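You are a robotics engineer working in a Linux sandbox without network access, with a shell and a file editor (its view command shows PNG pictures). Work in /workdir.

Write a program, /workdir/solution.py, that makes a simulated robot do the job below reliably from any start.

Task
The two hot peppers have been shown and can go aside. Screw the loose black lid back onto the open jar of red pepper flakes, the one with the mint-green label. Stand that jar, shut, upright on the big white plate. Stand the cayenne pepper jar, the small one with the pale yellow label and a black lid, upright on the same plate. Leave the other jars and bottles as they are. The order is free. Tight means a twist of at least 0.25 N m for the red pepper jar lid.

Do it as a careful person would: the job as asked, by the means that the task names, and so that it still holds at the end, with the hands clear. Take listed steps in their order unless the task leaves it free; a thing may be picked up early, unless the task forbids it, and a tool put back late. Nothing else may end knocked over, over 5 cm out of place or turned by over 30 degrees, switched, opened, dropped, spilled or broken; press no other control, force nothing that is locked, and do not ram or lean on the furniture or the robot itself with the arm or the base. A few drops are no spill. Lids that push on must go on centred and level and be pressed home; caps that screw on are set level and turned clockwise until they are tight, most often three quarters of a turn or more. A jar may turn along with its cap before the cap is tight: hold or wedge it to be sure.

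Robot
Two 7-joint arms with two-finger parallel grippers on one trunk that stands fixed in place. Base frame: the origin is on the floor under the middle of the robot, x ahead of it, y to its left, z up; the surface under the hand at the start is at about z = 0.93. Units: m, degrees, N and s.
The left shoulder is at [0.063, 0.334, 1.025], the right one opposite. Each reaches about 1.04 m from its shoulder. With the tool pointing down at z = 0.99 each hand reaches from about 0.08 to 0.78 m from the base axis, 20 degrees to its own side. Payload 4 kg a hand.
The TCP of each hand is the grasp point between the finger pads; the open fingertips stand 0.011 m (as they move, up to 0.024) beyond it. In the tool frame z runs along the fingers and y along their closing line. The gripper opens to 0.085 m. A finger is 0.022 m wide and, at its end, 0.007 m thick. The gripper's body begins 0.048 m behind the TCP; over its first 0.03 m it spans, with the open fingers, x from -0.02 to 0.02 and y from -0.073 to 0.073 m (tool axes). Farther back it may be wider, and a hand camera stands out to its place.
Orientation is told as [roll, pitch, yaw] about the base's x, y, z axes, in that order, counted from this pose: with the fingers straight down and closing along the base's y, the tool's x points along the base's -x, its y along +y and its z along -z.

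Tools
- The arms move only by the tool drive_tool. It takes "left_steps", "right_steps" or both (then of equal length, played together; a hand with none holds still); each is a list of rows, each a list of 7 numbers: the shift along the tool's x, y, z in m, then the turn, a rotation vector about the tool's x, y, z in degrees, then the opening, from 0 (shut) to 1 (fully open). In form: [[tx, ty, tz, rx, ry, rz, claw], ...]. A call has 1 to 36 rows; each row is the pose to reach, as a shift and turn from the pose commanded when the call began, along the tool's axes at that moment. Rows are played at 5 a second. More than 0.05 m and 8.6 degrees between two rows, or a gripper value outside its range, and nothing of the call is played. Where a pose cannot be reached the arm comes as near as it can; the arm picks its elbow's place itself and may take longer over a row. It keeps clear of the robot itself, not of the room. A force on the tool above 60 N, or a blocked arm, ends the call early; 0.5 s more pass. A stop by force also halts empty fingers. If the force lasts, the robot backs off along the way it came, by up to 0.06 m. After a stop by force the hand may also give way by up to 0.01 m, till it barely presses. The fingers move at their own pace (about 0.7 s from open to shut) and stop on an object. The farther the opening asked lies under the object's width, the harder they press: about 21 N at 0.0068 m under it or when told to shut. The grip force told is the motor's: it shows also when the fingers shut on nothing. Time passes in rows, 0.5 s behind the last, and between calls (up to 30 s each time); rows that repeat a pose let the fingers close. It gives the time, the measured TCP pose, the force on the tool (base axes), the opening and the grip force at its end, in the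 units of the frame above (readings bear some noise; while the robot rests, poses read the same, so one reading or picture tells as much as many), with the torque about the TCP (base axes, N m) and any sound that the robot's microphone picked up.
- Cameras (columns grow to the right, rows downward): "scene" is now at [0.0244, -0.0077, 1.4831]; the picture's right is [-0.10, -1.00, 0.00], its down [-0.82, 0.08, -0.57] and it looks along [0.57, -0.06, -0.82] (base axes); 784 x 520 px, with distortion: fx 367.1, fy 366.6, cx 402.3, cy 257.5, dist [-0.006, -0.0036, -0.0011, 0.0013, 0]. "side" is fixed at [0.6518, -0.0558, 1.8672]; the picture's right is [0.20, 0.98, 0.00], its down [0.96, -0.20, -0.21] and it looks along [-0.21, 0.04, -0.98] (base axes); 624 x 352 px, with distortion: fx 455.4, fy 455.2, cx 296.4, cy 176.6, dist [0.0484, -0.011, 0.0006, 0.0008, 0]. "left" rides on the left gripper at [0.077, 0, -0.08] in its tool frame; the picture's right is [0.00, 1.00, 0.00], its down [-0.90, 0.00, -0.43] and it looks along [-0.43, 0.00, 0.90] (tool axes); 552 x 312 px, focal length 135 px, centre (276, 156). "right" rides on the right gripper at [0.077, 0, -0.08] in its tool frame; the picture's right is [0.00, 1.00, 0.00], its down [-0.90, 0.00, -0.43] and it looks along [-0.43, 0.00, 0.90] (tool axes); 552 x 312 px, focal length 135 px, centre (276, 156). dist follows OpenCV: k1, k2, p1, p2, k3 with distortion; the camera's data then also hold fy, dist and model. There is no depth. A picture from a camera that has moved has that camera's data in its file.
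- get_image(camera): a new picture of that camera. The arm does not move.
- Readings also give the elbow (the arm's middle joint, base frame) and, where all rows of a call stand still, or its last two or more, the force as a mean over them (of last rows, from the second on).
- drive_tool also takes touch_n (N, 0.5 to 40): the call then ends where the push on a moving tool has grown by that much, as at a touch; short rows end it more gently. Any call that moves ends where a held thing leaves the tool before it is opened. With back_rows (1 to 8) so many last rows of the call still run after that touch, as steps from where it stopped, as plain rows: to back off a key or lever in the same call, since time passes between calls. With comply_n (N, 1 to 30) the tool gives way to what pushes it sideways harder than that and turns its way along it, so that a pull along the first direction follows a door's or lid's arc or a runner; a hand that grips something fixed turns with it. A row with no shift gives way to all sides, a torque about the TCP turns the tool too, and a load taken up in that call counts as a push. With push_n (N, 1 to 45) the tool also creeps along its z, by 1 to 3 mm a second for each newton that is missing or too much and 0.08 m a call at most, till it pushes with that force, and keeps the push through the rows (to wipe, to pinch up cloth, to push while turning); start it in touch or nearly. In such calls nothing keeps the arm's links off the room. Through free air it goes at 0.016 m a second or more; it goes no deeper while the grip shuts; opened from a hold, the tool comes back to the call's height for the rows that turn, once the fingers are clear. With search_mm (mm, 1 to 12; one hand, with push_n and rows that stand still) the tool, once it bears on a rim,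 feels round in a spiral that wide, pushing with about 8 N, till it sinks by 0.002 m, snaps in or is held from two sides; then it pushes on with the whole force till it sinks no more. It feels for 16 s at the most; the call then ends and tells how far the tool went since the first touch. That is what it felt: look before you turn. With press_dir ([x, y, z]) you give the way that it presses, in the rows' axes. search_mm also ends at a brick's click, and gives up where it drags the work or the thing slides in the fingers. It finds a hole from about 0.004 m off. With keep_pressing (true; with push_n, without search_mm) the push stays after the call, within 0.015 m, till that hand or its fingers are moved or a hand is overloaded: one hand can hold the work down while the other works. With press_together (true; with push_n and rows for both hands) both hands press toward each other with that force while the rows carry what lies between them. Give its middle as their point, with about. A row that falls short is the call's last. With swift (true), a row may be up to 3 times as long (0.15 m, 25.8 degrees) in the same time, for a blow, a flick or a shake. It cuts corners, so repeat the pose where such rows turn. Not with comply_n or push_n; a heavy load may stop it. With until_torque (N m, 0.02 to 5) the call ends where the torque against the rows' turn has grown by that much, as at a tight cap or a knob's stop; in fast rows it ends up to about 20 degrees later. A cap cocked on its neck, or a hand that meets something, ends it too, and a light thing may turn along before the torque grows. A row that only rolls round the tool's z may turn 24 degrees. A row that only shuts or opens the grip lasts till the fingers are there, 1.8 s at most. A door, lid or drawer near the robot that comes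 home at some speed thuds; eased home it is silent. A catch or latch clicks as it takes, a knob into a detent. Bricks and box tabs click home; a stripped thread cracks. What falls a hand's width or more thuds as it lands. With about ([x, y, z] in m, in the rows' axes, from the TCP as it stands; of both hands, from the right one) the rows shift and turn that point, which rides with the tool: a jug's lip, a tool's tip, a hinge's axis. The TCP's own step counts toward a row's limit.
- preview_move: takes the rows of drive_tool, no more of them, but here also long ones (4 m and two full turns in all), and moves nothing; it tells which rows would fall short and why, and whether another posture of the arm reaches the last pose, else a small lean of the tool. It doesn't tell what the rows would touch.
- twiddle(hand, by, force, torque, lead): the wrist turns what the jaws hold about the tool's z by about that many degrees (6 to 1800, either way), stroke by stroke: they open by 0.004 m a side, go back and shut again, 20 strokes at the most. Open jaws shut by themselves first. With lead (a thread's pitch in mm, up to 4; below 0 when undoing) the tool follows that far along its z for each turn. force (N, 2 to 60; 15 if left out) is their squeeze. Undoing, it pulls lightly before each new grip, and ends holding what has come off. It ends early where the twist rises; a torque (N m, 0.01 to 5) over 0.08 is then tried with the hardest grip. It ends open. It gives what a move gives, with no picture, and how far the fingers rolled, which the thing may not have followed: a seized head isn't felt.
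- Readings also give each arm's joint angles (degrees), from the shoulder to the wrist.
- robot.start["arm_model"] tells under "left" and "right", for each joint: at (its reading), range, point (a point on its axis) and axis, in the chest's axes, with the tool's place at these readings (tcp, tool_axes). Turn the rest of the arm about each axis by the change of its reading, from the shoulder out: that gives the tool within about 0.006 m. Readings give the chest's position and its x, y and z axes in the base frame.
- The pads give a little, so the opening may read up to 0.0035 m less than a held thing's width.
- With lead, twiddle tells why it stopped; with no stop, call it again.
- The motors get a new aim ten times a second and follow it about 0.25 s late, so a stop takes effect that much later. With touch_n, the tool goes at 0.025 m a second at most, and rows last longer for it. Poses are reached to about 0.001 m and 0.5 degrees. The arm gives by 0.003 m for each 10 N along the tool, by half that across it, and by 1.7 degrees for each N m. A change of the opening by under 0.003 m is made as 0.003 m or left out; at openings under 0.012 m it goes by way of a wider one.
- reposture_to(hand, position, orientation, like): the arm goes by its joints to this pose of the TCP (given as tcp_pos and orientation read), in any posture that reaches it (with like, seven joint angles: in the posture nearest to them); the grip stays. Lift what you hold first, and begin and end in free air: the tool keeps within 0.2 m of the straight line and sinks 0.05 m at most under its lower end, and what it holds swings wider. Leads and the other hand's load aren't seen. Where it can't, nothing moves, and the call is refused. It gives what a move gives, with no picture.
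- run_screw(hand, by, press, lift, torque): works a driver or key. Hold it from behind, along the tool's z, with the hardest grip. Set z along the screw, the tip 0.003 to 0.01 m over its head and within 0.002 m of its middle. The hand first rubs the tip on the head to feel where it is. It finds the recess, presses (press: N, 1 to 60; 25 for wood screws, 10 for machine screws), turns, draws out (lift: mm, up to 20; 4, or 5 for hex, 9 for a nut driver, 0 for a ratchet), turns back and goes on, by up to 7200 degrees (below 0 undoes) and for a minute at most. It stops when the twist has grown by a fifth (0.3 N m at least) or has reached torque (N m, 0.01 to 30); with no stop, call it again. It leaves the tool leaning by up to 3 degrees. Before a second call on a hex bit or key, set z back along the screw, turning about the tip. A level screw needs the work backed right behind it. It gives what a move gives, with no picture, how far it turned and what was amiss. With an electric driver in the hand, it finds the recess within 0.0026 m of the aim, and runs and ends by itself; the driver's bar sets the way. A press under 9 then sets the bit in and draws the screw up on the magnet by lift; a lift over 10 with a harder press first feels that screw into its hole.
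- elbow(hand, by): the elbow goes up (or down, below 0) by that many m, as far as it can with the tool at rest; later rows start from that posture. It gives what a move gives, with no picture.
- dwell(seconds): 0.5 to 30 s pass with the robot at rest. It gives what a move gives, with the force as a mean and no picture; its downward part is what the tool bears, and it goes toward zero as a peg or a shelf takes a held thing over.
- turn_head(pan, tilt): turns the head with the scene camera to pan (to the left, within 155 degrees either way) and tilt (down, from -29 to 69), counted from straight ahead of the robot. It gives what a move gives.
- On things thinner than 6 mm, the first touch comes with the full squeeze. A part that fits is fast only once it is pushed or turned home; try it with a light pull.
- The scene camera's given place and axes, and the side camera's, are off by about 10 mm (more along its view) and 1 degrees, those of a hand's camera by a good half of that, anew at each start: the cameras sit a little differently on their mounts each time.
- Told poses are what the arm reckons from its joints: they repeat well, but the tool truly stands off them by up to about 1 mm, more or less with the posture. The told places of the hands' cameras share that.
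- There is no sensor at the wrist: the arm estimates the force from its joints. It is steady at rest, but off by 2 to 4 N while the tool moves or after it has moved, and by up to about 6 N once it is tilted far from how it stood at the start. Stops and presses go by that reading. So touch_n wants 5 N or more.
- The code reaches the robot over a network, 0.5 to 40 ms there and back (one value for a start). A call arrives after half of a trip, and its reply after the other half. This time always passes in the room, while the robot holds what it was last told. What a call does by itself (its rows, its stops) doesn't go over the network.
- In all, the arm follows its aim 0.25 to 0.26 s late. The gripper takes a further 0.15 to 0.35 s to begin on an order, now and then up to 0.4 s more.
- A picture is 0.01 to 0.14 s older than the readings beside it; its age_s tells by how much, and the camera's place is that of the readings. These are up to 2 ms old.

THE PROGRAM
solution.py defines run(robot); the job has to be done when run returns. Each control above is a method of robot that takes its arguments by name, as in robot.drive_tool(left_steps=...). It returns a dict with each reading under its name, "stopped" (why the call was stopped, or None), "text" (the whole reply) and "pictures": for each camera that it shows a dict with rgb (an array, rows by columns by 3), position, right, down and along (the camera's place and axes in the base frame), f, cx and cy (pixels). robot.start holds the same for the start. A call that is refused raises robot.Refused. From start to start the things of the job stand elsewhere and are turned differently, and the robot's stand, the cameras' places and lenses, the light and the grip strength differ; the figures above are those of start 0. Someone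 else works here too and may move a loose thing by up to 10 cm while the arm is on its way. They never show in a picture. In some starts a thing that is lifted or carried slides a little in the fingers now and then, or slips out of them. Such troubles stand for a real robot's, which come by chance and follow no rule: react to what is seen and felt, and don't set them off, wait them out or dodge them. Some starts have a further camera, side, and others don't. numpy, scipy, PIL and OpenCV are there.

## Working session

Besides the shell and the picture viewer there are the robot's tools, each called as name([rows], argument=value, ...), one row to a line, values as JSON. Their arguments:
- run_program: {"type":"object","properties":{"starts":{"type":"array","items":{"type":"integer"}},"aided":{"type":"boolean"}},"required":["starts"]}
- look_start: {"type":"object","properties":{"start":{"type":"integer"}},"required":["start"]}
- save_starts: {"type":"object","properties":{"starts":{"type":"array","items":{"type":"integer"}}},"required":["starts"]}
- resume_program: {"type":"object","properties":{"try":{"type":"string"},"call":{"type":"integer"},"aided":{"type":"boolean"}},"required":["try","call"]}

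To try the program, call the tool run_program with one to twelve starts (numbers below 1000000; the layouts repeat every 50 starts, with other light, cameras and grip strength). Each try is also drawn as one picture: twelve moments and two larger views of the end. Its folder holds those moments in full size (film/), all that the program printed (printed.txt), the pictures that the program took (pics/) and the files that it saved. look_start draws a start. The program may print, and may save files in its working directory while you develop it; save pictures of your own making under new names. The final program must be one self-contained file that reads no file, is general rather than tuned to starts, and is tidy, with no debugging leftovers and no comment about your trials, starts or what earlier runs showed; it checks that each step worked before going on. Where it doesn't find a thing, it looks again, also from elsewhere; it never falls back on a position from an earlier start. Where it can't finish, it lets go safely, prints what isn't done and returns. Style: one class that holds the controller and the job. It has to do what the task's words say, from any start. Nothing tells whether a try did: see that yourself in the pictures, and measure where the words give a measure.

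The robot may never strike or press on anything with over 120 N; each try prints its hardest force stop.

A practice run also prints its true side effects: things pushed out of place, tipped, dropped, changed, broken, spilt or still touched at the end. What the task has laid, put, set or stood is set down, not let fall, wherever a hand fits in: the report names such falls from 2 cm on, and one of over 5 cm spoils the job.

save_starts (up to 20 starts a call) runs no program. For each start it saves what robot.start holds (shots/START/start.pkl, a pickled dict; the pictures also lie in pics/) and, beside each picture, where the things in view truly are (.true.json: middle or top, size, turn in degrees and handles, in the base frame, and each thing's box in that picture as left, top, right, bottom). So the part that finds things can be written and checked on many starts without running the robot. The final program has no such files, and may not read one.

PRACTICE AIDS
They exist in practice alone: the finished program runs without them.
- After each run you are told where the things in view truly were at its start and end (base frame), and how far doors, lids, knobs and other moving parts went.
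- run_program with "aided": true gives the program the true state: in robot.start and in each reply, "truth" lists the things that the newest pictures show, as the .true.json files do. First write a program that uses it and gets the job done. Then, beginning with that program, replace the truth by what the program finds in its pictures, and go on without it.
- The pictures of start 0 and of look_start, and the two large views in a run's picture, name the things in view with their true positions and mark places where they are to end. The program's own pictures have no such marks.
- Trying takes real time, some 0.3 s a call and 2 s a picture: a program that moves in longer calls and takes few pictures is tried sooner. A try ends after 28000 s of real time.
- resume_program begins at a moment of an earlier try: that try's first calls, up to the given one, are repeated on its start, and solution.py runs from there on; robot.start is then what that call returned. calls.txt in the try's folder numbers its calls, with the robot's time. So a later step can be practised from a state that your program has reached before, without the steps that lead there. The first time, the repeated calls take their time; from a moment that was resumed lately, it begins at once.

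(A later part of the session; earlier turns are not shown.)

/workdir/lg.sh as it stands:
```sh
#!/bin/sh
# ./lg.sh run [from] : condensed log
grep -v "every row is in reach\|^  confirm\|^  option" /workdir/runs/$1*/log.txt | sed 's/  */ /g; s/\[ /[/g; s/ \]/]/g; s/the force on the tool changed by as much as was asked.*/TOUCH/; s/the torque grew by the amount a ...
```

```bash
cd /workdir; ./lg.sh 017_start54 6 170 | grep -v "TRUE.*\(CAY lid\)\|rehearse" | sed -n '1,/^serve/p'
```

```text
 locate plate [0.4171 -0.2532 0.93] [0. 0. 1.] 0.51
 locate RP [0.6659 -0.0197 0.93] [0. 0. 1.] 0.55
 locate cayenne jar [0.6095 0.2591 0.93] [0. 0. 1.] 0.63
 locate lid [0.5498 0.1307 0.93] [0. 0. 1.] 0.78
survey 52.8 {'left': [-1.1, 0.5, -1.0, -0.5, 0.3, 0.5], 'right': [-0.9, -0.1, 4.5, 0.4, 0.6, 0.3], 'scene': [0.3, -0.0, 22.2, -0.0, -0.5, -0.1]}
capping 52.8 inf None None
shift 52.8 RP [[0.63, -0.05, 0.74], [0.6, 0.0, 0.44], [0.63, 0.05, 0.36], [0.58, -0.05, 0.24], [0.55, 0.0, 0.34], [0.65, 0.1, 0.85], [0.53, -0.05, 0.38], [0.58, -0.1, 0.2
take 52.8 left RP [0.6659 -0.0197 0.985 -15. 75. 0.]
 locate cayenne jar [0.603 0.2521 0.954] [0.9336 -0.3584 0.] 0.21
 TRUE 66 RP ([0.666, -0.02, 0.982], 0) 64.0
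 gripped [0.6665 -0.0198 0.9852 -15.0625 75.0026 0.] 0.0468 26.7 seen [0.6659 -0.0204 0.93] in hand [0.6678 -0.02 0.93] 0.59 [13.7 49. -40.6 111. 145.2 66.3 -139.1]
 hold [0.6665 -0.0198 0.9852 -15.0625 75.0026 0.] 0.0468 0.55 0.7 [-0.0015 -0.001 -1.5]
carry 87.1 [0.6665 -0.0198 0.9852 -15.0625 75.0026 0. 0.6218 -0.0336 0.9922 -15.0625 75.0026 0. 0.577 -0.0474 0.9852 -15.0625 75.0026 0.] rise 0.007
 TRUE 69 RP ([0.631, -0.031, 0.989], 1) 64.0
 hold [0.6318 -0.031 0.9924 -15.1204 75.0008 0.] 0.0468 0.71 0.71 [0. 0. 0.]
 locate cayenne jar [0.6151 0.1277 0.93] [0. 0. 1.] 0.04
 TRUE 72 RP ([0.576, -0.047, 0.988], 1) 64.0
 hold [0.5767 -0.0475 0.9916 -15.2204 75.0008 0.] 0.0468 0.68 0.68 [0. 0. 0.]
 locate cayenne jar [0.6198 0.1359 0.93] [0. 0. 1.] 0.06
 ! call 75 94.9 ["stopped in row 8 (left hand): TOUCH
 down 94.9 True [0.5771 -0.0474 0.9854 -15.0933 75.1001 0.] [0.577 -0.0474 0.9852 -15.0625 75.0026 0.]
 TRUE 80 RP ([0.577, -0.047, 0.982], 0) 64.0
capping 108.2 0.24 left [0.5775 -0.0475 0.985 0. 75. 0.]
take 108.2 left RP [0.5775 -0.0475 0.985 0. 75. 0.]
 gripped [0.5781 -0.0471 0.9849 -0.0136 75.0003 0.] 0.0473 26.9 seen [0.5782 -0.0475 0.93] in hand [0.5791 -0.0474 0.93] 0.65 [30.7 52.5 -45.9 107.3 121.4 90.9 -137.4]
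 hold [0.5781 -0.0471 0.9849 -0.0136 75.0003 0.] 0.0473 0.64 0.71 [-0.003 -0.001 -1.5]
take 120.6 right lid [0.5498 0.1307 0.954 0. 0. 0.]
TROUBLE 122.1 the right hand finds no place to see the lid from
capping 130.5 1.25 left [0.5786 -0.047 0.985 -75. 75. 0.]
shift 130.5 RP [[0.58, -0.05, 0.29], [0.63, -0.05, 0.74], [0.58, 0.0, 0.36], [0.53, -0.05, 0.38], [0.53, 0.0, 0.27], [0.58, -0.1, 0.39], [0.48, -0.02, 0.54], [0.63, 0.05,
take 130.5 right RP [0.5786 -0.047 0.985 -30. 75. 0.]
 locate plate [0.4257 -0.2673 0.93] [0. 0. 1.] 0.44
 TRUE 118 RP ([0.576, -0.049, 0.982], 0) 63.0
 gripped [0.5768 -0.0488 0.9849 -30.135 74.8022 0.] 0.0475 27.3 seen [0.5763 -0.0483 0.93] in hand [0.5777 -0.0491 0.93] 0.55 [44.7 49.8 -23.5 94.1 91.3 92.2 -141.8]
 hold [0.5768 -0.0488 0.9849 -30.135 74.8022 0.] 0.0475 0.53 0.59 [-0.0015 -0.001 -1.5]
carry 147.9 [0.5768 -0.0488 0.9849 -30.135 74.8022 0. 0.5771 -0.0481 0.9919 -30.135 74.8022 0. 0.5774 -0.0474 0.9849 -30.135 74.8022 0.] rise 0.007
 TRUE 121 RP ([0.577, -0.048, 0.989], 0) 63.0
 hold [0.5777 -0.0478 0.9921 -30.179 74.8008 0.] 0.0475 0.58 0.58 [0. 0. 0.]
 locate plate [0.5318 -0.2959 0.93] [0. 0. 1.] 0.26
 ! call 124 152.0 ["stopped in row 7 (right hand): TOUCH
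 down 152.0 True [0.5773 -0.047 0.9847 -30.1827 74.9005 0.] [0.5774 -0.0474 0.9849 -30.135 74.8022 0.]
 TRUE 129 RP ([0.577, -0.047, 0.982], 0) 63.0
capping 165.9 1.22 left [0.5775 -0.0475 0.985 -60. 75. 0.]
shift 165.9 RP [[0.58, -0.05, 0.29], [0.58, 0.0, 0.36], [0.53, -0.05, 0.38], [0.63, -0.05, 0.74], [0.53, 0.0, 0.27], [0.58, -0.1, 0.39], [0.48, -0.02, 0.54], [0.63, 0.05,
take 165.9 right RP [0.5775 -0.0475 0.985 -30. 75. 0.]
 locate plate [0.4251 -0.2673 0.93] [0. 0. 1.] 0.44
 TRUE 146 RP ([0.577, -0.048, 0.982], 0) 62.0
 gripped [0.5769 -0.0485 0.985 -30.107 74.8001 0.] 0.0475 26.6 seen [0.5765 -0.0478 0.93] in hand [0.5772 -0.0486 0.93] 0.55 [44.2 50. -24.4 93.9 91.6 92.8 -141.4]
 hold [0.5769 -0.0485 0.985 -30.107 74.8001 0.] 0.0475 0.44 0.57 [0. -0.001 0.]
carry 180.9 [0.5769 -0.0485 0.985 -30.107 74.8001 0. 0.5773 -0.048 0.992 -30.107 74.8001 0. 0.5777 -0.0476 0.985 -30.107 74.8001 0.] rise 0.007
 TRUE 149 RP ([0.578, -0.047, 0.988], 0) 62.0
 TRUE 150 RP ([0.578, -0.047, 0.989], 0) 62.0
 hold [0.5779 -0.0475 0.9917 -30.1 74.7 0.] 0.0475 0.58 0.58 [0. 0. 0.]
 locate plate [0.4174 -0.2513 0.93] [0. 0. 1.] 0.25
 ! call 152 185.0 ["stopped in row 8 (right hand): TOUCH
 down 185.0 True [0.5774 -0.0478 0.9849 -30.1105 74.8002 0.] [0.5777 -0.0476 0.985 -30.107 74.8001 0.]
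 TRUE 157 RP ([0.577, -0.048, 0.982], 0) 62.0
capping 197.9 1.22 left [0.5775 -0.0475 0.985 -60. 75. 0.]
shift 197.9 RP [[0.58, -0.05, 0.29], [0.58, 0.0, 0.36], [0.53, -0.05, 0.38], [0.63, -0.05, 0.74], [0.53, 0.0, 0.27], [0.58, -0.1, 0.39], [0.48, -0.02, 0.54], [0.63, 0.05,
take 197.9 right RP [0.5775 -0.0475 0.985 -30. 75. 0.]
 locate plate [0.4257 -0.2679 0.93] [0. 0. 1.] 0.43
 gripped [0.5773 -0.0484 0.986 -30.1218 74.5008 0.] 0.0475 26.7 seen [0.5768 -0.0488 0.93] in hand [0.5777 -0.0499 0.93] 0.53 [43.9 49.9 -24.7 93.8 91.6 92.8 -141.2]
 hold [0.5773 -0.0484 0.986 -30.1218 74.5008 0.] 0.0475 0.49 0.53 [0.0045 0.001 0.]
carry 213.7 [0.5773 -0.0484 0.986 -30.1218 74.5008 0. 0.5772 -0.0478 0.993 -30.1218 74.5008 0. 0.5771 -0.0473 0.986 -30.1218 74.5008 0.] rise 0.007
 TRUE 176 RP ([0.576, -0.048, 0.988], 0) 62.0
 hold [0.5766 -0.0482 0.9923 -30.1184 74.4006 0.] 0.0475 0.54 0.54 [0. 0. 0.]
 locate plate [0.4174 -0.2513 0.93] [0. 0. 1.] 0.25
 ! call 179 217.6 ["stopped in row 7 (right hand): TOUCH
 down 217.6 True [0.5774 -0.047 0.986 -30.1 74.7 0.] [0.5771 -0.0473 0.986 -30.1218 74.5008 0.]
 TRUE 184 RP ([0.577, -0.047, 0.982], 0) 62.0
capping 231.4 1.22 left [0.5775 -0.0475 0.985 -60. 75. 0.]
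shift 231.4 RP [[0.58, -0.05, 0.29], [0.58, 0.0, 0.36], [0.53, -0.05, 0.38], [0.63, -0.05, 0.74], [0.53, 0.0, 0.27], [0.58, -0.1, 0.39], [0.48, -0.02, 0.54], [0.63, 0.05,
take 231.4 right RP [0.5775 -0.0475 0.985 -30. 75. 0.]
 locate plate [0.4257 -0.2684 0.93] [0. 0. 1.] 0.44
 TRUE 201 RP ([0.577, -0.048, 0.982], 0) 62.0
 gripped [0.5774 -0.0479 0.9848 -30.0898 75.0002 0.] 0.0475 26.9 seen [0.5772 -0.0482 0.93] in hand [0.5782 -0.0484 0.93] 0.56 [44.3 50.2 -24.2 93.8 91.8 92.9 -141.4]
 hold [0.5774 -0.0479 0.9848 -30.0898 75.0002 0.] 0.0475 0.48 0.57 [-0.0045 -0.002 -1.5]
carry 247.9 [0.5774 -0.0479 0.9848 -30.0898 75.0002 0. 0.5773 -0.0476 0.9918 -30.0898 75.0002 0. 0.5771 -0.0473 0.9848 -30.0898 75.0002 0.] rise 0.007
 TRUE 204 RP ([0.577, -0.047, 0.989], 0) 62.0
 hold [0.5771 -0.0469 0.9919 -30.0965 74.9 0.] 0.0475 0.6 0.6 [0. 0. 0.]
 locate plate [0.5325 -0.2957 0.93] [0. 0. 1.] 0.26
 ! call 207 252.0 ["stopped in row 8 (right hand): TOUCH
 down 252.0 True [0.5768 -0.0475 0.9847 -29.9932 75.0001 0.] [0.5771 -0.0473 0.9848 -30.0898 75.0002 0.]
 TRUE 212 RP ([0.576, -0.047, 0.982], 0) 62.0
capping 264.4 1.22 left [0.5775 -0.0475 0.985 -60. 75. 0.]
shift 264.4 RP [[0.58, -0.05, 0.29], [0.58, 0.0, 0.36], [0.53, -0.05, 0.38], [0.63, -0.05, 0.74], [0.53, 0.0, 0.27], [0.58, -0.1, 0.39], [0.48, -0.02, 0.54], [0.63, 0.05,
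take 264.4 right RP [0.5775 -0.0475 0.985 -30. 75. 0.]
 locate plate [0.4262 -0.2679 0.93] [0. 0. 1.] 0.44
 TRUE 231 RP ([0.576, -0.049, 0.982], 0) 61.0
 gripped [0.5766 -0.0492 0.9843 -30.0832 75.1005 0.] 0.0475 26.9 seen [0.5762 -0.0485 0.93] in hand [0.5772 -0.0494 0.93] 0.54 [44.1 50.3 -24.6 94.1 92. 93.2 -141.6]
 hold [0.5766 -0.0492 0.9843 -30.0832 75.1005 0.] 0.0475 0.48 0.57 [-0.003 -0.001 -1.5]
carry 282.4 [0.5766 -0.0492 0.9843 -30.0832 75.1005 0. 0.5771 -0.0484 0.9913 -30.0832 75.1005 0. 0.5775 -0.0475 0.9843 -30.0832 75.1005 0.] rise 0.007
 TRUE 234 RP ([0.577, -0.047, 0.989], 0) 61.0
 hold [0.578 -0.0478 0.9919 -30.035 74.8022 0.] 0.0475 0.55 0.55 [0. 0. 0.]
 locate plate [0.4167 -0.2526 0.93] [0. 0. 1.] 0.25
 ! call 237 286.4 ["stopped in row 7 (right hand): TOUCH
 down 286.4 True [0.577 -0.0469 0.9844 -30.0832 75.1005 0.] [0.5775 -0.0475 0.9843 -30.0832 75.1005 0.]
 TRUE 242 RP ([0.576, -0.047, 0.982], 0) 61.0
capping 300.5 1.22 left [0.5775 -0.0475 0.985 -60. 75. 0.]
shift 300.5 RP [[0.58, -0.05, 0.29], [0.58, 0.0, 0.36], [0.53, -0.05, 0.38], [0.63, -0.05, 0.74], [0.53, 0.0, 0.27], [0.58, -0.1, 0.39], [0.48, -0.02, 0.54], [0.63, 0.05,
take 300.5 right RP [0.5775 -0.0475 0.985 -30. 75. 0.]
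 locate plate [0.4264 -0.2682 0.93] [0. 0. 1.] 0.44
 gripped [0.5759 -0.0472 0.9853 -29.9635 75.2026 0.] 0.0475 26.8 seen [0.5758 -0.0472 0.93] in hand [0.5766 -0.0487 0.93] 0.54 [44.5 50.2 -24.2 93.9 91.8 93.1 -141.3]
 hold [0.5759 -0.0472 0.9853 -29.9635 75.2026 0.] 0.0475 0.46 0.53 [0.0015 0. 0.]
carry 317.2 [0.5759 -0.0472 0.9853 -29.9635 75.2026 0. 0.5764 -0.0472 0.9923 -29.9635 75.2026 0. 0.5769 -0.0472 0.9853 -29.9635 75.2026 0.] rise 0.007
 TRUE 264 RP ([0.577, -0.048, 0.988], 1) 61.0
 hold [0.5769 -0.0476 0.9922 -29.9523 75.3055 0.] 0.0475 0.54 0.54 [0. 0. 0.]
 locate plate [0.5386 -0.2993 0.93] [0. 0. 1.] 0.26
 ! call 267 321.2 ["stopped in row 7 (right hand): TOUCH
 down 321.2 True [0.577 -0.0471 0.9854 -29.9134 75.1003 0.] [0.5769 -0.0472 0.9853 -29.9635 75.2026 0.]
 TRUE 272 RP ([0.577, -0.047, 0.982], 0) 61.0
capping 334.9 1.22 left [0.5775 -0.0475 0.985 -60. 75. 0.]
shift 334.9 RP [[0.58, -0.05, 0.3], [0.58, 0.0, 0.36], [0.53, -0.05, 0.15], [0.63, -0.05, 0.74], [0.53, 0.0, 0.27], [0.58, -0.1, 0.39], [0.48, -0.02, 0.54], [0.63, 0.05, 
take 334.9 right RP [0.5775 -0.0475 0.985 -30. 75. 0.]
 locate plate [0.4266 -0.2679 0.93] [0. 0. 1.] 0.44
 TRUE 289 RP ([0.577, -0.048, 0.982], 0) 60.0
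 gripped [0.5769 -0.0482 0.9847 -29.9215 74.6008 0.] 0.0475 26.8 seen [0.5772 -0.0478 0.93] in hand [0.577 -0.0494 0.93] 0.56 [44. 49.9 -24.7 94.1 91.8 92.7 -141.5]
 hold [0.5769 -0.0482 0.9847 -29.9215 74.6008 0.] 0.0475 0.48 0.53 [0. 0. -1.5]
carry 351.5 [0.5769 -0.0482 0.9847 -29.9215 74.6008 0. 0.552 -0.0478 0.9917 -29.9215 74.6008 0. 0.5272 -0.0473 0.9847 -29.9215 74.6008 0.] rise 0.007
 TRUE 292 RP ([0.527, -0.046, 0.989], 0) 60.0
 TRUE 293 RP ([0.527, -0.047, 0.989], 0) 60.0
 hold [0.5275 -0.0466 0.9925 -30.1655 74.9022 0.] 0.0475 0.51 0.51 [0. 0. 0.]
 locate plate [0.4914 -0.2818 0.93] [0. 0. 1.] 0.34
 ! call 295 356.5 ["stopped in row 7 (right hand): TOUCH
 down 356.5 True [0.527 -0.0475 0.9846 -29.7215 74.6008 0.] [0.5272 -0.0473 0.9847 -29.9215 74.6008 0.]
 TRUE 300 RP ([0.527, -0.047, 0.982], 0) 60.0
capping 370.0 0.38 right [0.5275 -0.0475 0.985 -30. 75. 0.]
take 370.0 right RP [0.5275 -0.0475 0.985 -30. 75. 0.]
 TRUE 319 RP ([0.527, -0.048, 0.982], 0) 60.0
 gripped [0.5278 -0.0485 0.9854 -30.0934 75.2001 0.] 0.0475 26.9 seen [0.5268 -0.0488 0.93] in hand [0.5276 -0.0482 0.93] 0.53 [47. 49.1 -27.3 98.8 88.6 97.6 -146.3]
 hold [0.5278 -0.0485 0.9854 -30.0934 75.2001 0.] 0.0475 0.48 0.53 [-0.0015 -0.001 0.]
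take 383.5 left lid [0.5498 0.1307 0.954 -75. 0. 0.]
 locate plate [0.4248 -0.2418 0.93] [0. 0. 1.] 0.18
 gripped [0.5504 0.13 0.9545 -75.2003 0.2 0.] 0.0487 26.6 seen [0.5508 0.1304 0.93] in hand [0.5525 0.1302 0.93] 0.9 [6.8 36.8 -27.3 75.9 16.7 71.1 40.6]
 hold [0.5504 0.13 0.9545 -75.2003 0.2 0.] 0.0487 0.89 0.94 [-0.003 0.002 0.]
carry 395.3 [0.5504 0.13 0.9545 -75.2003 0.2 0. 0.6589 0.0408 0.9615 -32.6002 0.1 0. 0.5274 -0.0483 1.063 -30. 0. 0.] rise 0.119
 TRUE 334 RP lid ([0.624, 0.069, 0.945], 0) -61.0
 hold [0.6243 0.0687 0.9616 -46.4972 0.4 0.] 0.0487 0.84 0.84 [0. 0. 0.]
 locate plate [0.4248 -0.2418 0.93] [0. 0. 1.] 0.18
 TRUE 337 RP lid ([0.63, 0.022, 0.962], 0) -47.0
 hold [0.6308 0.0226 0.9784 -31.9 0. 0.] 0.0487 0.58 0.67 [0.003 -0.003 4.]
 locate plate [0.4134 -0.2491 0.93] [0. 0. 1.] 0.21
 TRUE 340 RP lid ([0.589, -0.007, 1.024], 0) -46.0
 hold [0.5896 -0.0066 1.041 -31.4002 -0.1 0.] 0.0487 0.65 0.7 [0. -0.003 -4.]
 TRUE 343 RP lid ([0.526, -0.048, 1.057], 0) -45.0
 hold [0.5267 -0.0484 1.0731 -29.9 0. 0.] 0.0487 0.08 0.08 [0. 0. 0.]
 hover [0.5272 -0.0484 1.0628 -29.9 0. 0.] jar [0.5274 -0.0483 0.93] [-0.0001 -0. 0.0245]
 TRUE 348 RP lid ([0.526, -0.048, 1.047], 0) -49.0
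 TRUE 349 RP lid ([0.526, -0.048, 1.048], 0) -49.0
 ! call 351 412.4 ["stopped in row 14 (left hand): TOUCH
 touch [0.5273 -0.0482 1.047 -29.8 0.7 0.] [-1.0, 0.2, 1.5]
 stroke 414.9 [0.5275 -0.0486 1.0465 -70.2007 0.4 0.] 40 False 0.04
 ! call 357 423.4 ['stopped in row 3 (left hand): TORQUE
 stroke 423.4 [0.5271 -0.0481 1.0466 1.5007 0.4 0.] 49 True 0.0
 creep [0.5277 -0.0482 1.0466 5. -0. 0.] -0.05 0.29
 creep [0.5278 -0.0485 1.0466 -0.2 0. 0.] -0.08 0.24
 creep [0.5278 -0.0485 1.0465 -5.1 0. 0.] -0.07 0.24
 creep [0.5278 -0.0485 1.0465 -10.1 0. 0.] -0.01 0.25
 creep [0.5277 -0.0485 1.0464 -15. 0. 0.] -0.11 0.26
 creep [0.5277 -0.0486 1.0463 -20.1 0. 0.] -0.13 0.24
 creep [0.5277 -0.0486 1.0463 -25. 0. 0.] 0.08 0.25
 creep [0.5276 -0.0487 1.0462 -30.2 0. 0.] 0.19 0.22
 creep [0.5276 -0.0487 1.0462 -35.2 -0.1 0.] 0.01 0.26
 creep [0.5275 -0.0485 1.046 -40.2002 -0.1 0.] 0.05 0.26
 creep [0.5273 -0.0481 1.046 -45. 0. 0.] -0.07 0.28
 creep [0.5273 -0.0483 1.0459 -50. 0. 0.] -0.04 0.27
 creep [0.5273 -0.0485 1.0458 -55.1 -0.1 0.] 0.04 0.28
 creep [0.5273 -0.0486 1.0458 -60.1 -0.1 0.] 0.25 0.29
 creep [0.5273 -0.0487 1.046 -62.5 -0.1 0.] 0.26 0.28
 creep [0.5273 -0.0484 1.0461 -65. -0.1 0.] 0.22 0.27
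 creep [0.5273 -0.0486 1.0461 -67.6 -0.1 0.] 0.12 0.24
 creep [0.5277 -0.0485 1.0459 -72.6998 -0.1 0.] 0.06 0.36
 twist 0.06 48.50034906549593
 stroke 466.0 [0.5278 -0.0484 1.0463 -72.6998 -0.1 0.] 131 False 0.08
 stroke 474.6 [0.5272 -0.0486 1.0448 -69.9986 0.2 0.] 211 False 0.06
 ! call 410 486.6 ['stopped in row 11 (left hand): TORQUE
 stroke 486.6 [0.528 -0.0489 1.0443 -27.4 0. 0.] 248 True -0.06
 creep [0.5278 -0.0485 1.0437 5.4998 -0.1 0.] 0.18 -0.07
 creep [0.5275 -0.0484 1.0438 1. -0.1 0.] 0.31 -0.11
 creep [0.5274 -0.0482 1.0438 -1.6998 -0.1 0.] 0.28 -0.22
 creep [0.5274 -0.0483 1.0438 -4.1 -0.1 0.] 0.38 -0.3
 creep [0.5274 -0.0484 1.0437 -6.3002 -0.1 0.] 0.46 -0.32
 creep [0.5274 -0.0482 1.0438 -9.1 0. 0.] 0.56 -0.37
 twist 0.33 247.89808011611333
 stroke 505.7 [0.5274 -0.0482 1.0437 -9.6 0. 0.] 268 False 0.31
 ! call 433 511.2 ['stopped in row 2 (left hand): TORQUE
 stroke 511.2 [0.5274 -0.0486 1.0447 8.7 0. 0.] 269 True -0.02
 creep [0.5275 -0.0486 1.0439 6.4 0. 0.] 0.67 -0.19
 twist 0.67 269.0979055830995
 TRUE 449 RP ([0.527, -0.049, 0.982], 0) 59.0
 TRUE 449 RP lid ([0.527, -0.049, 1.029], 0) 40.0
serve 540.4 RP
```

```bash
cd /workdir && wc -l src/*.py && cat build.sh lg.sh
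```

```text
  174 src/a_base.py
  189 src/b_view.py
  136 src/c_find.py
  137 src/d_plan.py
  919 src/e_job.py
 1555 total
#!/bin/sh
# ./build.sh dev [extra.py] | final
cd /workdir
if [ "$1" = final ]; then cat src/*.py | grep -v '#dbg$' > solution.py; else cat src/*.py $2 dev/rec.py > solution.py; fi
python3 -m py_compile solution.py && wc -l solution.py
#!/bin/sh
# ./lg.sh run [from] : condensed log
grep -v "every row is in reach\|^  confirm\|^  option" /workdir/runs/$1*/log.txt | sed 's/  */ /g; s/\[ /[/g; s/ \]/]/g; s/the force on the tool changed by as much as was asked.*/TOUCH/; s/the torque grew by the amount asked.*/TORQUE/; s/red pepper jar/RP/g; s/cayenne pepper jar/CAY/g' | tail -n +${2:-1} | cut -c1-${3:-210}
```

```bash
cd /workdir && cat src/a_base.py src/b_view.py
```

```text
"""Cap the red pepper jar, then stand it and the cayenne jar on the plate.

The hand cameras survey the counter for a height map and for the things of the job. Then one loop
looks at how matters stand and does the next step that is missing, so a thing that has slipped or
has been moved is simply found and taken up again.

A pose is (x, y, z, heading, tilt, roll): the fingers lean from straight down toward the heading by
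the tilt, and at roll 0 they close level, with the camera on top. Units are m, degrees and N.
"""
import contextlib
import itertools
from types import SimpleNamespace

import cv2
import numpy as np
from scipy import ndimage, optimize
from scipy.spatial import KDTree
from scipy.spatial.transform import Rotation

HANDS = ("left", "right")
SIDE = {"left": 1, "right": -1}
OTHER = {"left": "right", "right": "left"}
UP = np.array([0.0, 0.0, 1.0])
FINGERS_DOWN = np.diag([-1.0, 1.0, -1.0])
FULL_OPENING = 0.085
TRUNK = np.linspace((0, 0, 0.9), (0, 0, 1.55), 14)

# Heights of things count from what they stand on.
COUNTER = 0.93
TALLEST = 0.29
JAR_RADIUS, JAR_HEIGHT, SHUT_HEIGHT, LABEL = 0.024, 0.103, 0.107, (0.014, 0.079)
LID_RADIUS, LID_HEIGHT = 0.0245, 0.016
PLATE_RADIUS, PLATE_HEIGHT, PLATE_FLOOR, PLATE_WELL = 0.134, 0.025, 0.0065, 0.07

# The mapped part of the room, with its cell sizes for texture and for heights.
CORNER = np.array([0.15, -0.75])
EXTENT = np.array([1.0, 1.5])
FINE, CELL = 0.0025, 0.005


# ---------------------------------------------------------------- geometry

def unit(vectors):
    return vectors / (np.linalg.norm(vectors, axis=-1, keepdims=True) + 1e-12)


def level(heading):
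    """Level unit vectors toward these headings."""
    angle = np.radians(heading)
    return np.stack([np.cos(angle), np.sin(angle), np.zeros_like(angle)], -1)


def tool_axes(poses):
    """The tool's axes, as columns, at these poses."""
    poses = np.asarray(poses, float)
    ahead = level(poses[..., 3])
    tilt, roll = np.radians(poses[..., 4:5]), np.radians(poses[..., 5:6])
    x, z = np.cos(tilt) * ahead + np.sin(tilt) * UP, np.sin(tilt) * ahead - np.cos(tilt) * UP
    y = np.cross(z, x)
    return np.stack([np.cos(roll) * x + np.sin(roll) * y, np.cos(roll) * y - np.sin(roll) * x, z], -1)


def grid(step):
    """Points on the counter's plane all over the mapped area, indexed by x and y."""
    x, y = (CORNER[i] + step * (np.arange(round(EXTENT[i] / step)) + 0.5) for i in (0, 1))
    x, y = np.meshgrid(x, y, indexing="ij")
    return np.stack([x, y, np.full_like(x, COUNTER)], -1).astype(np.float32)


def lookup(field, points):
    """Values of a map of cells under these points."""
    i = np.clip(((points[..., 0] - CORNER[0]) / CELL).astype(np.int32), 0, field.shape[0] - 1)
    j = np.clip(((points[..., 1] - CORNER[1]) / CELL).astype(np.int32), 0, field.shape[1] - 1)
    return field[i, j]


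def disc(radius):
    """Round structuring element, its radius given in cells."""
    n = int(radius + 0.01)
    return (np.hypot(*np.mgrid[-n:n + 1, -n:n + 1]) <= radius + 0.01).astype(np.uint8)


def combine(*ranges):
    """All combinations of the given values, one to a row."""
    return np.array(list(itertools.product(*ranges)), float)


def tip_reach(width):
    """How far the fingertips stand beyond the TCP at an opening."""
    return np.sqrt(0.057 ** 2 - (width / 2 - 0.005) ** 2) - 0.032


def hand_parts(width):
    """The hand as blocks of eight corners in the tool frame: fingers, palm, then the rest."""
    def block(x, y, z, end_y=None):
        return np.array([[[(a, b, c) for a in x] for b in span] for c, span in zip(z, (y, end_y or y))])

    gap, tip = width / 2, tip_reach(width)
    rim = 0.058 + 0.36 * gap
    finger = [block((-0.011, 0.011), (gap, gap + 0.008), (tip, tip - 0.038)),
              block((-0.015, 0.015), (gap, gap + 0.016), (tip - 0.033, tip - 0.05), (gap, gap + 0.032)),
              block((-0.02, 0.02), (gap, gap + 0.032), (tip - 0.047, -0.085), (0.008, rim))]
    return finger + [part * (1, -1, 1) for part in finger] + [
        block((-0.02, 0.02), (-0.03, 0.03), (-0.052, -0.085)),
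        block((-0.02, 0.02), (-rim, rim), (-0.085, -0.11), (-0.04, 0.04)),
        block((-0.036, 0.036), (-0.036, 0.036), (-0.09, -0.27)),
        block((-0.053, -0.03), (-0.016, 0.016), (-0.085, -0.135)),
        block((0.035, 0.097), (-0.014, 0.014), (-0.075, -0.125)),
        block((0.035, 0.075), (-0.046, 0.046), (-0.138, -0.18))]


def hand_points(width, spacing=0.016):
    """Points all over the hand's surface, in the tool frame."""
    points = []
    for part in hand_parts(width):
        for axis in range(3):
            low, high = np.split(part, 2, axis)
            count = int(np.linalg.norm(high - low, axis=-1).max() / spacing) + 2
            part = np.concatenate([low + (high - low) * k for k in np.linspace(0, 1, count)], axis)
        outer = np.ones(part.shape[:3], bool)
        outer[1:-1, 1:-1, 1:-1] = False
        points.append(part[outer])
    return np.concatenate(points)


# ---------------------------------------------------------------- the arms

def make_arm(model, chest):
    """An arm's joints in the base frame, from the robot's own description."""
    axes = unit(np.array(model["axis"], float))
    return SimpleNamespace(
        zero=np.radians(model["at"]), limits=np.radians(model["range"]), axes=axes,
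        skews=np.array([np.cross(np.eye(3), axis) for axis in axes]),
        pivots=np.array(model["point"]) + chest, tcp=np.array(model["tcp"]) + chest,
        tool=Rotation.from_matrix(np.array(model["tool_axes"]).T).as_matrix())


def forward(arm, joints):
    """TCP, tool axes, joint places and joint axes for each row of joint angles."""
    frame, shift = np.eye(3)[None], np.zeros((len(joints), 3))
    pivots, axes = np.zeros((2, len(joints), 7, 3))
    for k, (pivot, skew) in enumerate(zip(arm.pivots, arm.skews)):
        pivots[:, k], axes[:, k] = frame @ pivot + shift, frame @ arm.axes[k]
        angle = (joints[:, k] - arm.zero[k])[:, None, None]
        frame = frame @ (np.eye(3) + np.sin(angle) * skew + (1 - np.cos(angle)) * (skew @ skew))
        shift = pivots[:, k] - frame @ pivot
    return frame @ arm.tcp + shift, frame @ arm.tool, pivots, axes


def follow(arm, joints, paths, rounds=2):
    """How the arm would follow each path: joints, joint places and shortfall at every pose."""
    joints = np.array(np.broadcast_to(joints, (len(paths), 7)))
    wanted = tool_axes(paths)
    trace = []
    for k in range(paths.shape[1]):
        for _ in range(rounds + 1):
            reached = joints
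            tcp, tool, pivots, axes = forward(arm, joints)
            twist = np.cross(tool, wanted[:, k], axis=1).sum(-1) / 2
            error = np.c_[paths[:, k, :3] - tcp, 0.3 * twist]
            rates = np.concatenate([np.cross(axes, tcp[:, None] - pivots), 0.3 * axes], -1)
            damped = rates.transpose(0, 2, 1) @ rates + 1e-4 * np.eye(6)
            step = (rates @ np.linalg.solve(damped, error[..., None]))[..., 0]
            step /= np.maximum(1, np.abs(step).max(1, keepdims=True) / 0.3)
            joints = np.clip(joints + step, *arm.limits.T)
        trace.append((reached, pivots, np.linalg.norm(error, axis=1)))
    return [np.stack(column, 1) for column in zip(*trace)]


def link_points(pivots):
    """Points along the middle of upper arm, forearm and wrist."""
    shares = np.linspace(0, 1, 7)[:, None]
    return np.concatenate([pivots[..., [a], :] * (1 - shares) + pivots[..., [b], :] * shares
                           for a, b in ((1, 3), (3, 5), (5, 6))], -2)


# ---------------------------------------------------------------- pictures

def make_view(camera, picture, mount, covers):
    """A picture with its camera. `mount` is the camera's shift and turn off its told place,
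    and `covers` are the corners of the robot's parts that may hide something."""
    return SimpleNamespace(
        camera=camera, mount=mount, covers=covers, rgb=np.asarray(picture["rgb"], np.float32),
        told_place=np.asarray(picture["position"], float), dist=picture.get("dist"),
        told_axes=np.array([picture[key] for key in ("right", "down", "along")], float).T,
        focal=np.array([picture["f"], picture.get("fy", picture["f"])]),
        centre=np.array([picture["cx"], picture["cy"]]) - 0.5)


def seat_camera(view):
    """Work out the camera's true place and axes from its mount."""
    view.place = view.told_place + view.told_axes @ view.mount[:3]
    view.axes = view.told_axes @ Rotation.from_rotvec(view.mount[3:]).as_matrix()


def project(view, points):
    """Pixels of points; those behind the camera land far outside the picture."""
    local = (points - view.place).astype(np.float32) @ view.axes.astype(np.float32)
    depth = np.maximum(local[..., 2], 1e-4)
    x, y = local[..., 0] / depth, local[..., 1] / depth
    if view.dist is not None:
        k1, k2, p1, p2, k3 = map(float, view.dist)
        x, y = np.clip(x, -2, 2), np.clip(y, -2, 2)
        r = x * x + y * y
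        x, y = (x * k + 2 * p1 * x * y + p2 * (r + 2 * x * x),
                y * k + 2 * p2 * x * y + p1 * (r + 2 * y * y))
    return np.stack([x, y], -1) * view.focal + view.centre


def on_counter(view, pixels):
    """Where the rays through these pixels meet the counter's plane."""
    flat = (pixels - view.centre) / view.focal
    if view.dist is not None:
        flat = cv2.undistortPoints(flat[:, None], np.eye(3), np.asarray(view.dist, float))[:, 0]
    rays = np.c_[flat, np.ones(len(flat))] @ view.axes.T
    return view.place + rays * ((COUNTER - view.place[2]) / rays[:, 2])[:, None]


def read(image, pixels):
    """An image's values at these pixels; zero outside it."""
    flat = np.clip(pixels, -9, 9999).astype(np.float32).reshape(-1, 2)
    block = np.pad(flat, ((0, 256 - len(flat) % 256), (0, 0))).reshape(-1, 256, 2)
    values = cv2.remap(image, block, None, cv2.INTER_LINEAR).reshape((-1,) + image.shape[2:])
    return values[:len(flat)].reshape(pixels.shape[:-1] + image.shape[2:])


def mask_robot(view, border):
    """Mark as clear all of the picture that the robot does not cover."""
    seat_camera(view)
    view.clear = np.ones(view.rgb.shape[:2], np.float32)
    for corners in view.covers:
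        corners = corners[(corners - view.place) @ view.axes[:, 2] > 0.008]
        if len(corners):
            hull = cv2.convexHull(project(view, corners).round().astype(np.int32))
            cv2.fillConvexPoly(view.clear, hull, 0)
            cv2.polylines(view.clear, [hull], True, 0, 2 * border + 1)


def plan_view(view):
    """The picture laid onto the counter: its colours, its fine texture, and where they are of use."""
    points = grid(FINE)
    pixels = project(view, points)
    depth = (points - view.place) @ view.axes[:, 2]
    sharp = depth ** 2 / (view.place[2] - COUNTER) / view.focal[0] < 0.011
    rgb = cv2.GaussianBlur(read(view.rgb, pixels), (0, 0), 0.9)
    grey = np.log(rgb.mean(2) + 25)
    return SimpleNamespace(rgb=rgb, texture=grey - cv2.GaussianBlur(grey, (0, 0), 4),
                           seen=sharp & (read(view.clear, pixels) > 0.99))


def match_speckles(plans, reach, half=14):
    """Patches of the counter that two views share: both views and the place in each."""
    points, margin, pairs = grid(FINE), half + reach, []
    for i, j in itertools.product(*(range(margin, n - margin, 24) for n in points.shape[:2])):
        wide = np.s_[i - margin:i + margin + 1, j - margin:j + margin + 1]
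        patch = np.s_[i - half:i + half + 1, j - half:j + half + 1]
        seeing = [k for k, plan in enumerate(plans) if plan.seen[patch].all()]
        for a, b in zip(seeing, np.roll(seeing, 1 + (i + j) // 24 % max(1, len(seeing) - 1))):
            fit = cv2.matchTemplate(plans[b].texture[wide], plans[a].texture[patch], cv2.TM_CCOEFF_NORMED)
            u, v = np.unravel_index(fit.argmax(), fit.shape)
            if a != b and fit[u, v] > 0.65 and 0 < min(u, v) and max(u, v) < 2 * reach:
                du, dv = ((m[0] - m[2]) / (2 * (m[0] - 2 * m[1] + m[2]) - 1e-9)
                          for m in (fit[u - 1:u + 2, v], fit[u, v - 1:v + 2]))
                found = points[i, j] + FINE * np.r_[u - reach + du, v - reach + dv, 0]
                pairs.append(((a, b), (points[i, j], found)))
    return pairs


def calibrate(views, mounts):
    """Adjust the cameras' mounts till the counter's speckles coincide in all views."""
    names = sorted(mounts)
    spread = np.concatenate([np.repeat((0.012, 0.018) if name == "scene" else (0.006, 0.01), 3)
                             for name in names])
    for reach in (12, 3):
        for view in views:
            mask_robot(view, 6)
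        pairs = match_speckles([plan_view(view) for view in views], reach)
        if len(pairs) < 50:
            return False
        owners, spots = np.array([pair[0] for pair in pairs]), np.array([pair[1] for pair in pairs])
        pixels = [project(view, spots[owners == k]) for k, view in enumerate(views)]

        def misfit(values):
            for name, mount in zip(names, (values * spread).reshape(-1, 6)):
                mounts[name][:] = mount
            for k, view in enumerate(views):
                seat_camera(view)
                if len(pixels[k]):
                    spots[owners == k] = on_counter(view, pixels[k])
            return np.r_[(spots[:, 0, :2] - spots[:, 1, :2]).ravel() / 0.001, values]

        first = np.concatenate([mounts[name] for name in names]) / spread
        misfit(optimize.least_squares(misfit, first, loss="soft_l1", max_nfev=25).x)
    return True


def tints(colours):
    """How far red exceeds green and green exceeds blue, the counter's colour being (1, 1, 1)."""
    size = colours.mean(-1) + 0.25
    return (colours[..., 0] - colours[..., 1]) / size, (colours[..., 1] - colours[..., 2]) / size


def bare_counter(views):
    """For each view, where it shows the bare counter: grey speckles that other views agree on.
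    Also gives the counter's colour in each view."""
    def smooth(image):
        return cv2.GaussianBlur(image, (0, 0), 2.5)

    plans = [plan_view(view) for view in views]
    means = [smooth(plan.texture) for plan in plans]
    spreads = [np.sqrt(smooth(plan.texture ** 2) - mean ** 2 + 0.015 ** 2) for plan, mean in zip(plans, means)]
    alike = {}
    for a, b in itertools.combinations(range(len(views)), 2):
        if np.linalg.norm(views[a].place - views[b].place) > 0.08:
            shared = smooth(plans[a].texture * plans[b].texture) - means[a] * means[b]
            alike[a, b] = np.packbits(shared > 0.72 * spreads[a] * spreads[b], axis=1)

    def agreed(usable):
        votes = np.zeros((len(views),) + usable[0].shape, np.uint8)
        for (a, b), same in alike.items():
            both = np.unpackbits(same, axis=1) & usable[a] & usable[b]
            votes[a] += both
            votes[b] += both
        return [cv2.morphologyEx(np.uint8(vote >= 2), cv2.MORPH_OPEN, disc(2)) > 0 for vote in votes]

    rough = agreed([plan.seen for plan in plans])
    whites = [np.median(plan.rgb[bare] if bare.any() else plan.rgb[plan.seen], 0)
              for plan, bare in zip(plans, rough)]
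    greys = [np.abs(np.array(tints(plan.rgb / white)) + 0.005).max(0) < 0.06
             for plan, white in zip(plans, whites)]
    return agreed([plan.seen & grey for plan, grey in zip(plans, greys)]), whites


def carve(views, bares):
    """The counter's outline and the height of all that stands on it.

    Wherever no view shows the counter something may stand, as high as no line of sight to the
    bare counter passes through it."""
    sightings = np.sum(bares, 0)
    labels, _ = ndimage.label(sightings >= 3)
    sizes = np.bincount(labels.ravel())
    main = (labels > 0) & (sizes[labels] > 3000)
    outline = np.zeros(main.shape, np.uint8)
    cv2.fillConvexPoly(outline, cv2.convexHull(cv2.findNonZero(np.uint8(main))), 1)
    hidden = cv2.morphologyEx(np.uint8(sightings < 2) & outline, cv2.MORPH_OPEN, disc(3))
    inland = hidden & cv2.erode(outline, disc(14), borderValue=0)
    hidden = cv2.morphologyEx(hidden & cv2.dilate(inland, disc(14)), cv2.MORPH_CLOSE, disc(3))
    outline, hidden = outline[::2, ::2] > 0, hidden[::2, ::2] | hidden[1::2, 1::2] > 0
    levels = np.arange(0, TALLEST, 0.005)
    points = grid(CELL)[hidden][:, None] + levels[:, None] * UP
    through = np.zeros(points.shape[:2], int)
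    for view, bare in zip(views, bares):
        stretch = (view.place[2] - COUNTER) / (view.place[2] - COUNTER - levels)
        landing = view.place[:2] + (points[..., :2] - view.place[:2]) * stretch[:, None]
        core = cv2.erode(np.float32(bare), disc(1))
        through += read(core, ((landing - CORNER) / FINE - 0.5)[..., ::-1]) > 0.5
    solid = ndimage.binary_opening(through == 0, np.ones((1, 2)))
    gaps = np.cumsum(~solid, 1) - np.maximum.accumulate(np.cumsum(~solid, 1) * solid, 1)
    solid &= np.maximum.accumulate(gaps, 1) * 0.005 < 0.09
    height = np.zeros(hidden.shape, np.float32)
    height[hidden] = np.maximum((solid * (levels + 0.005)).max(1), 0.02)
    return outline, height
```

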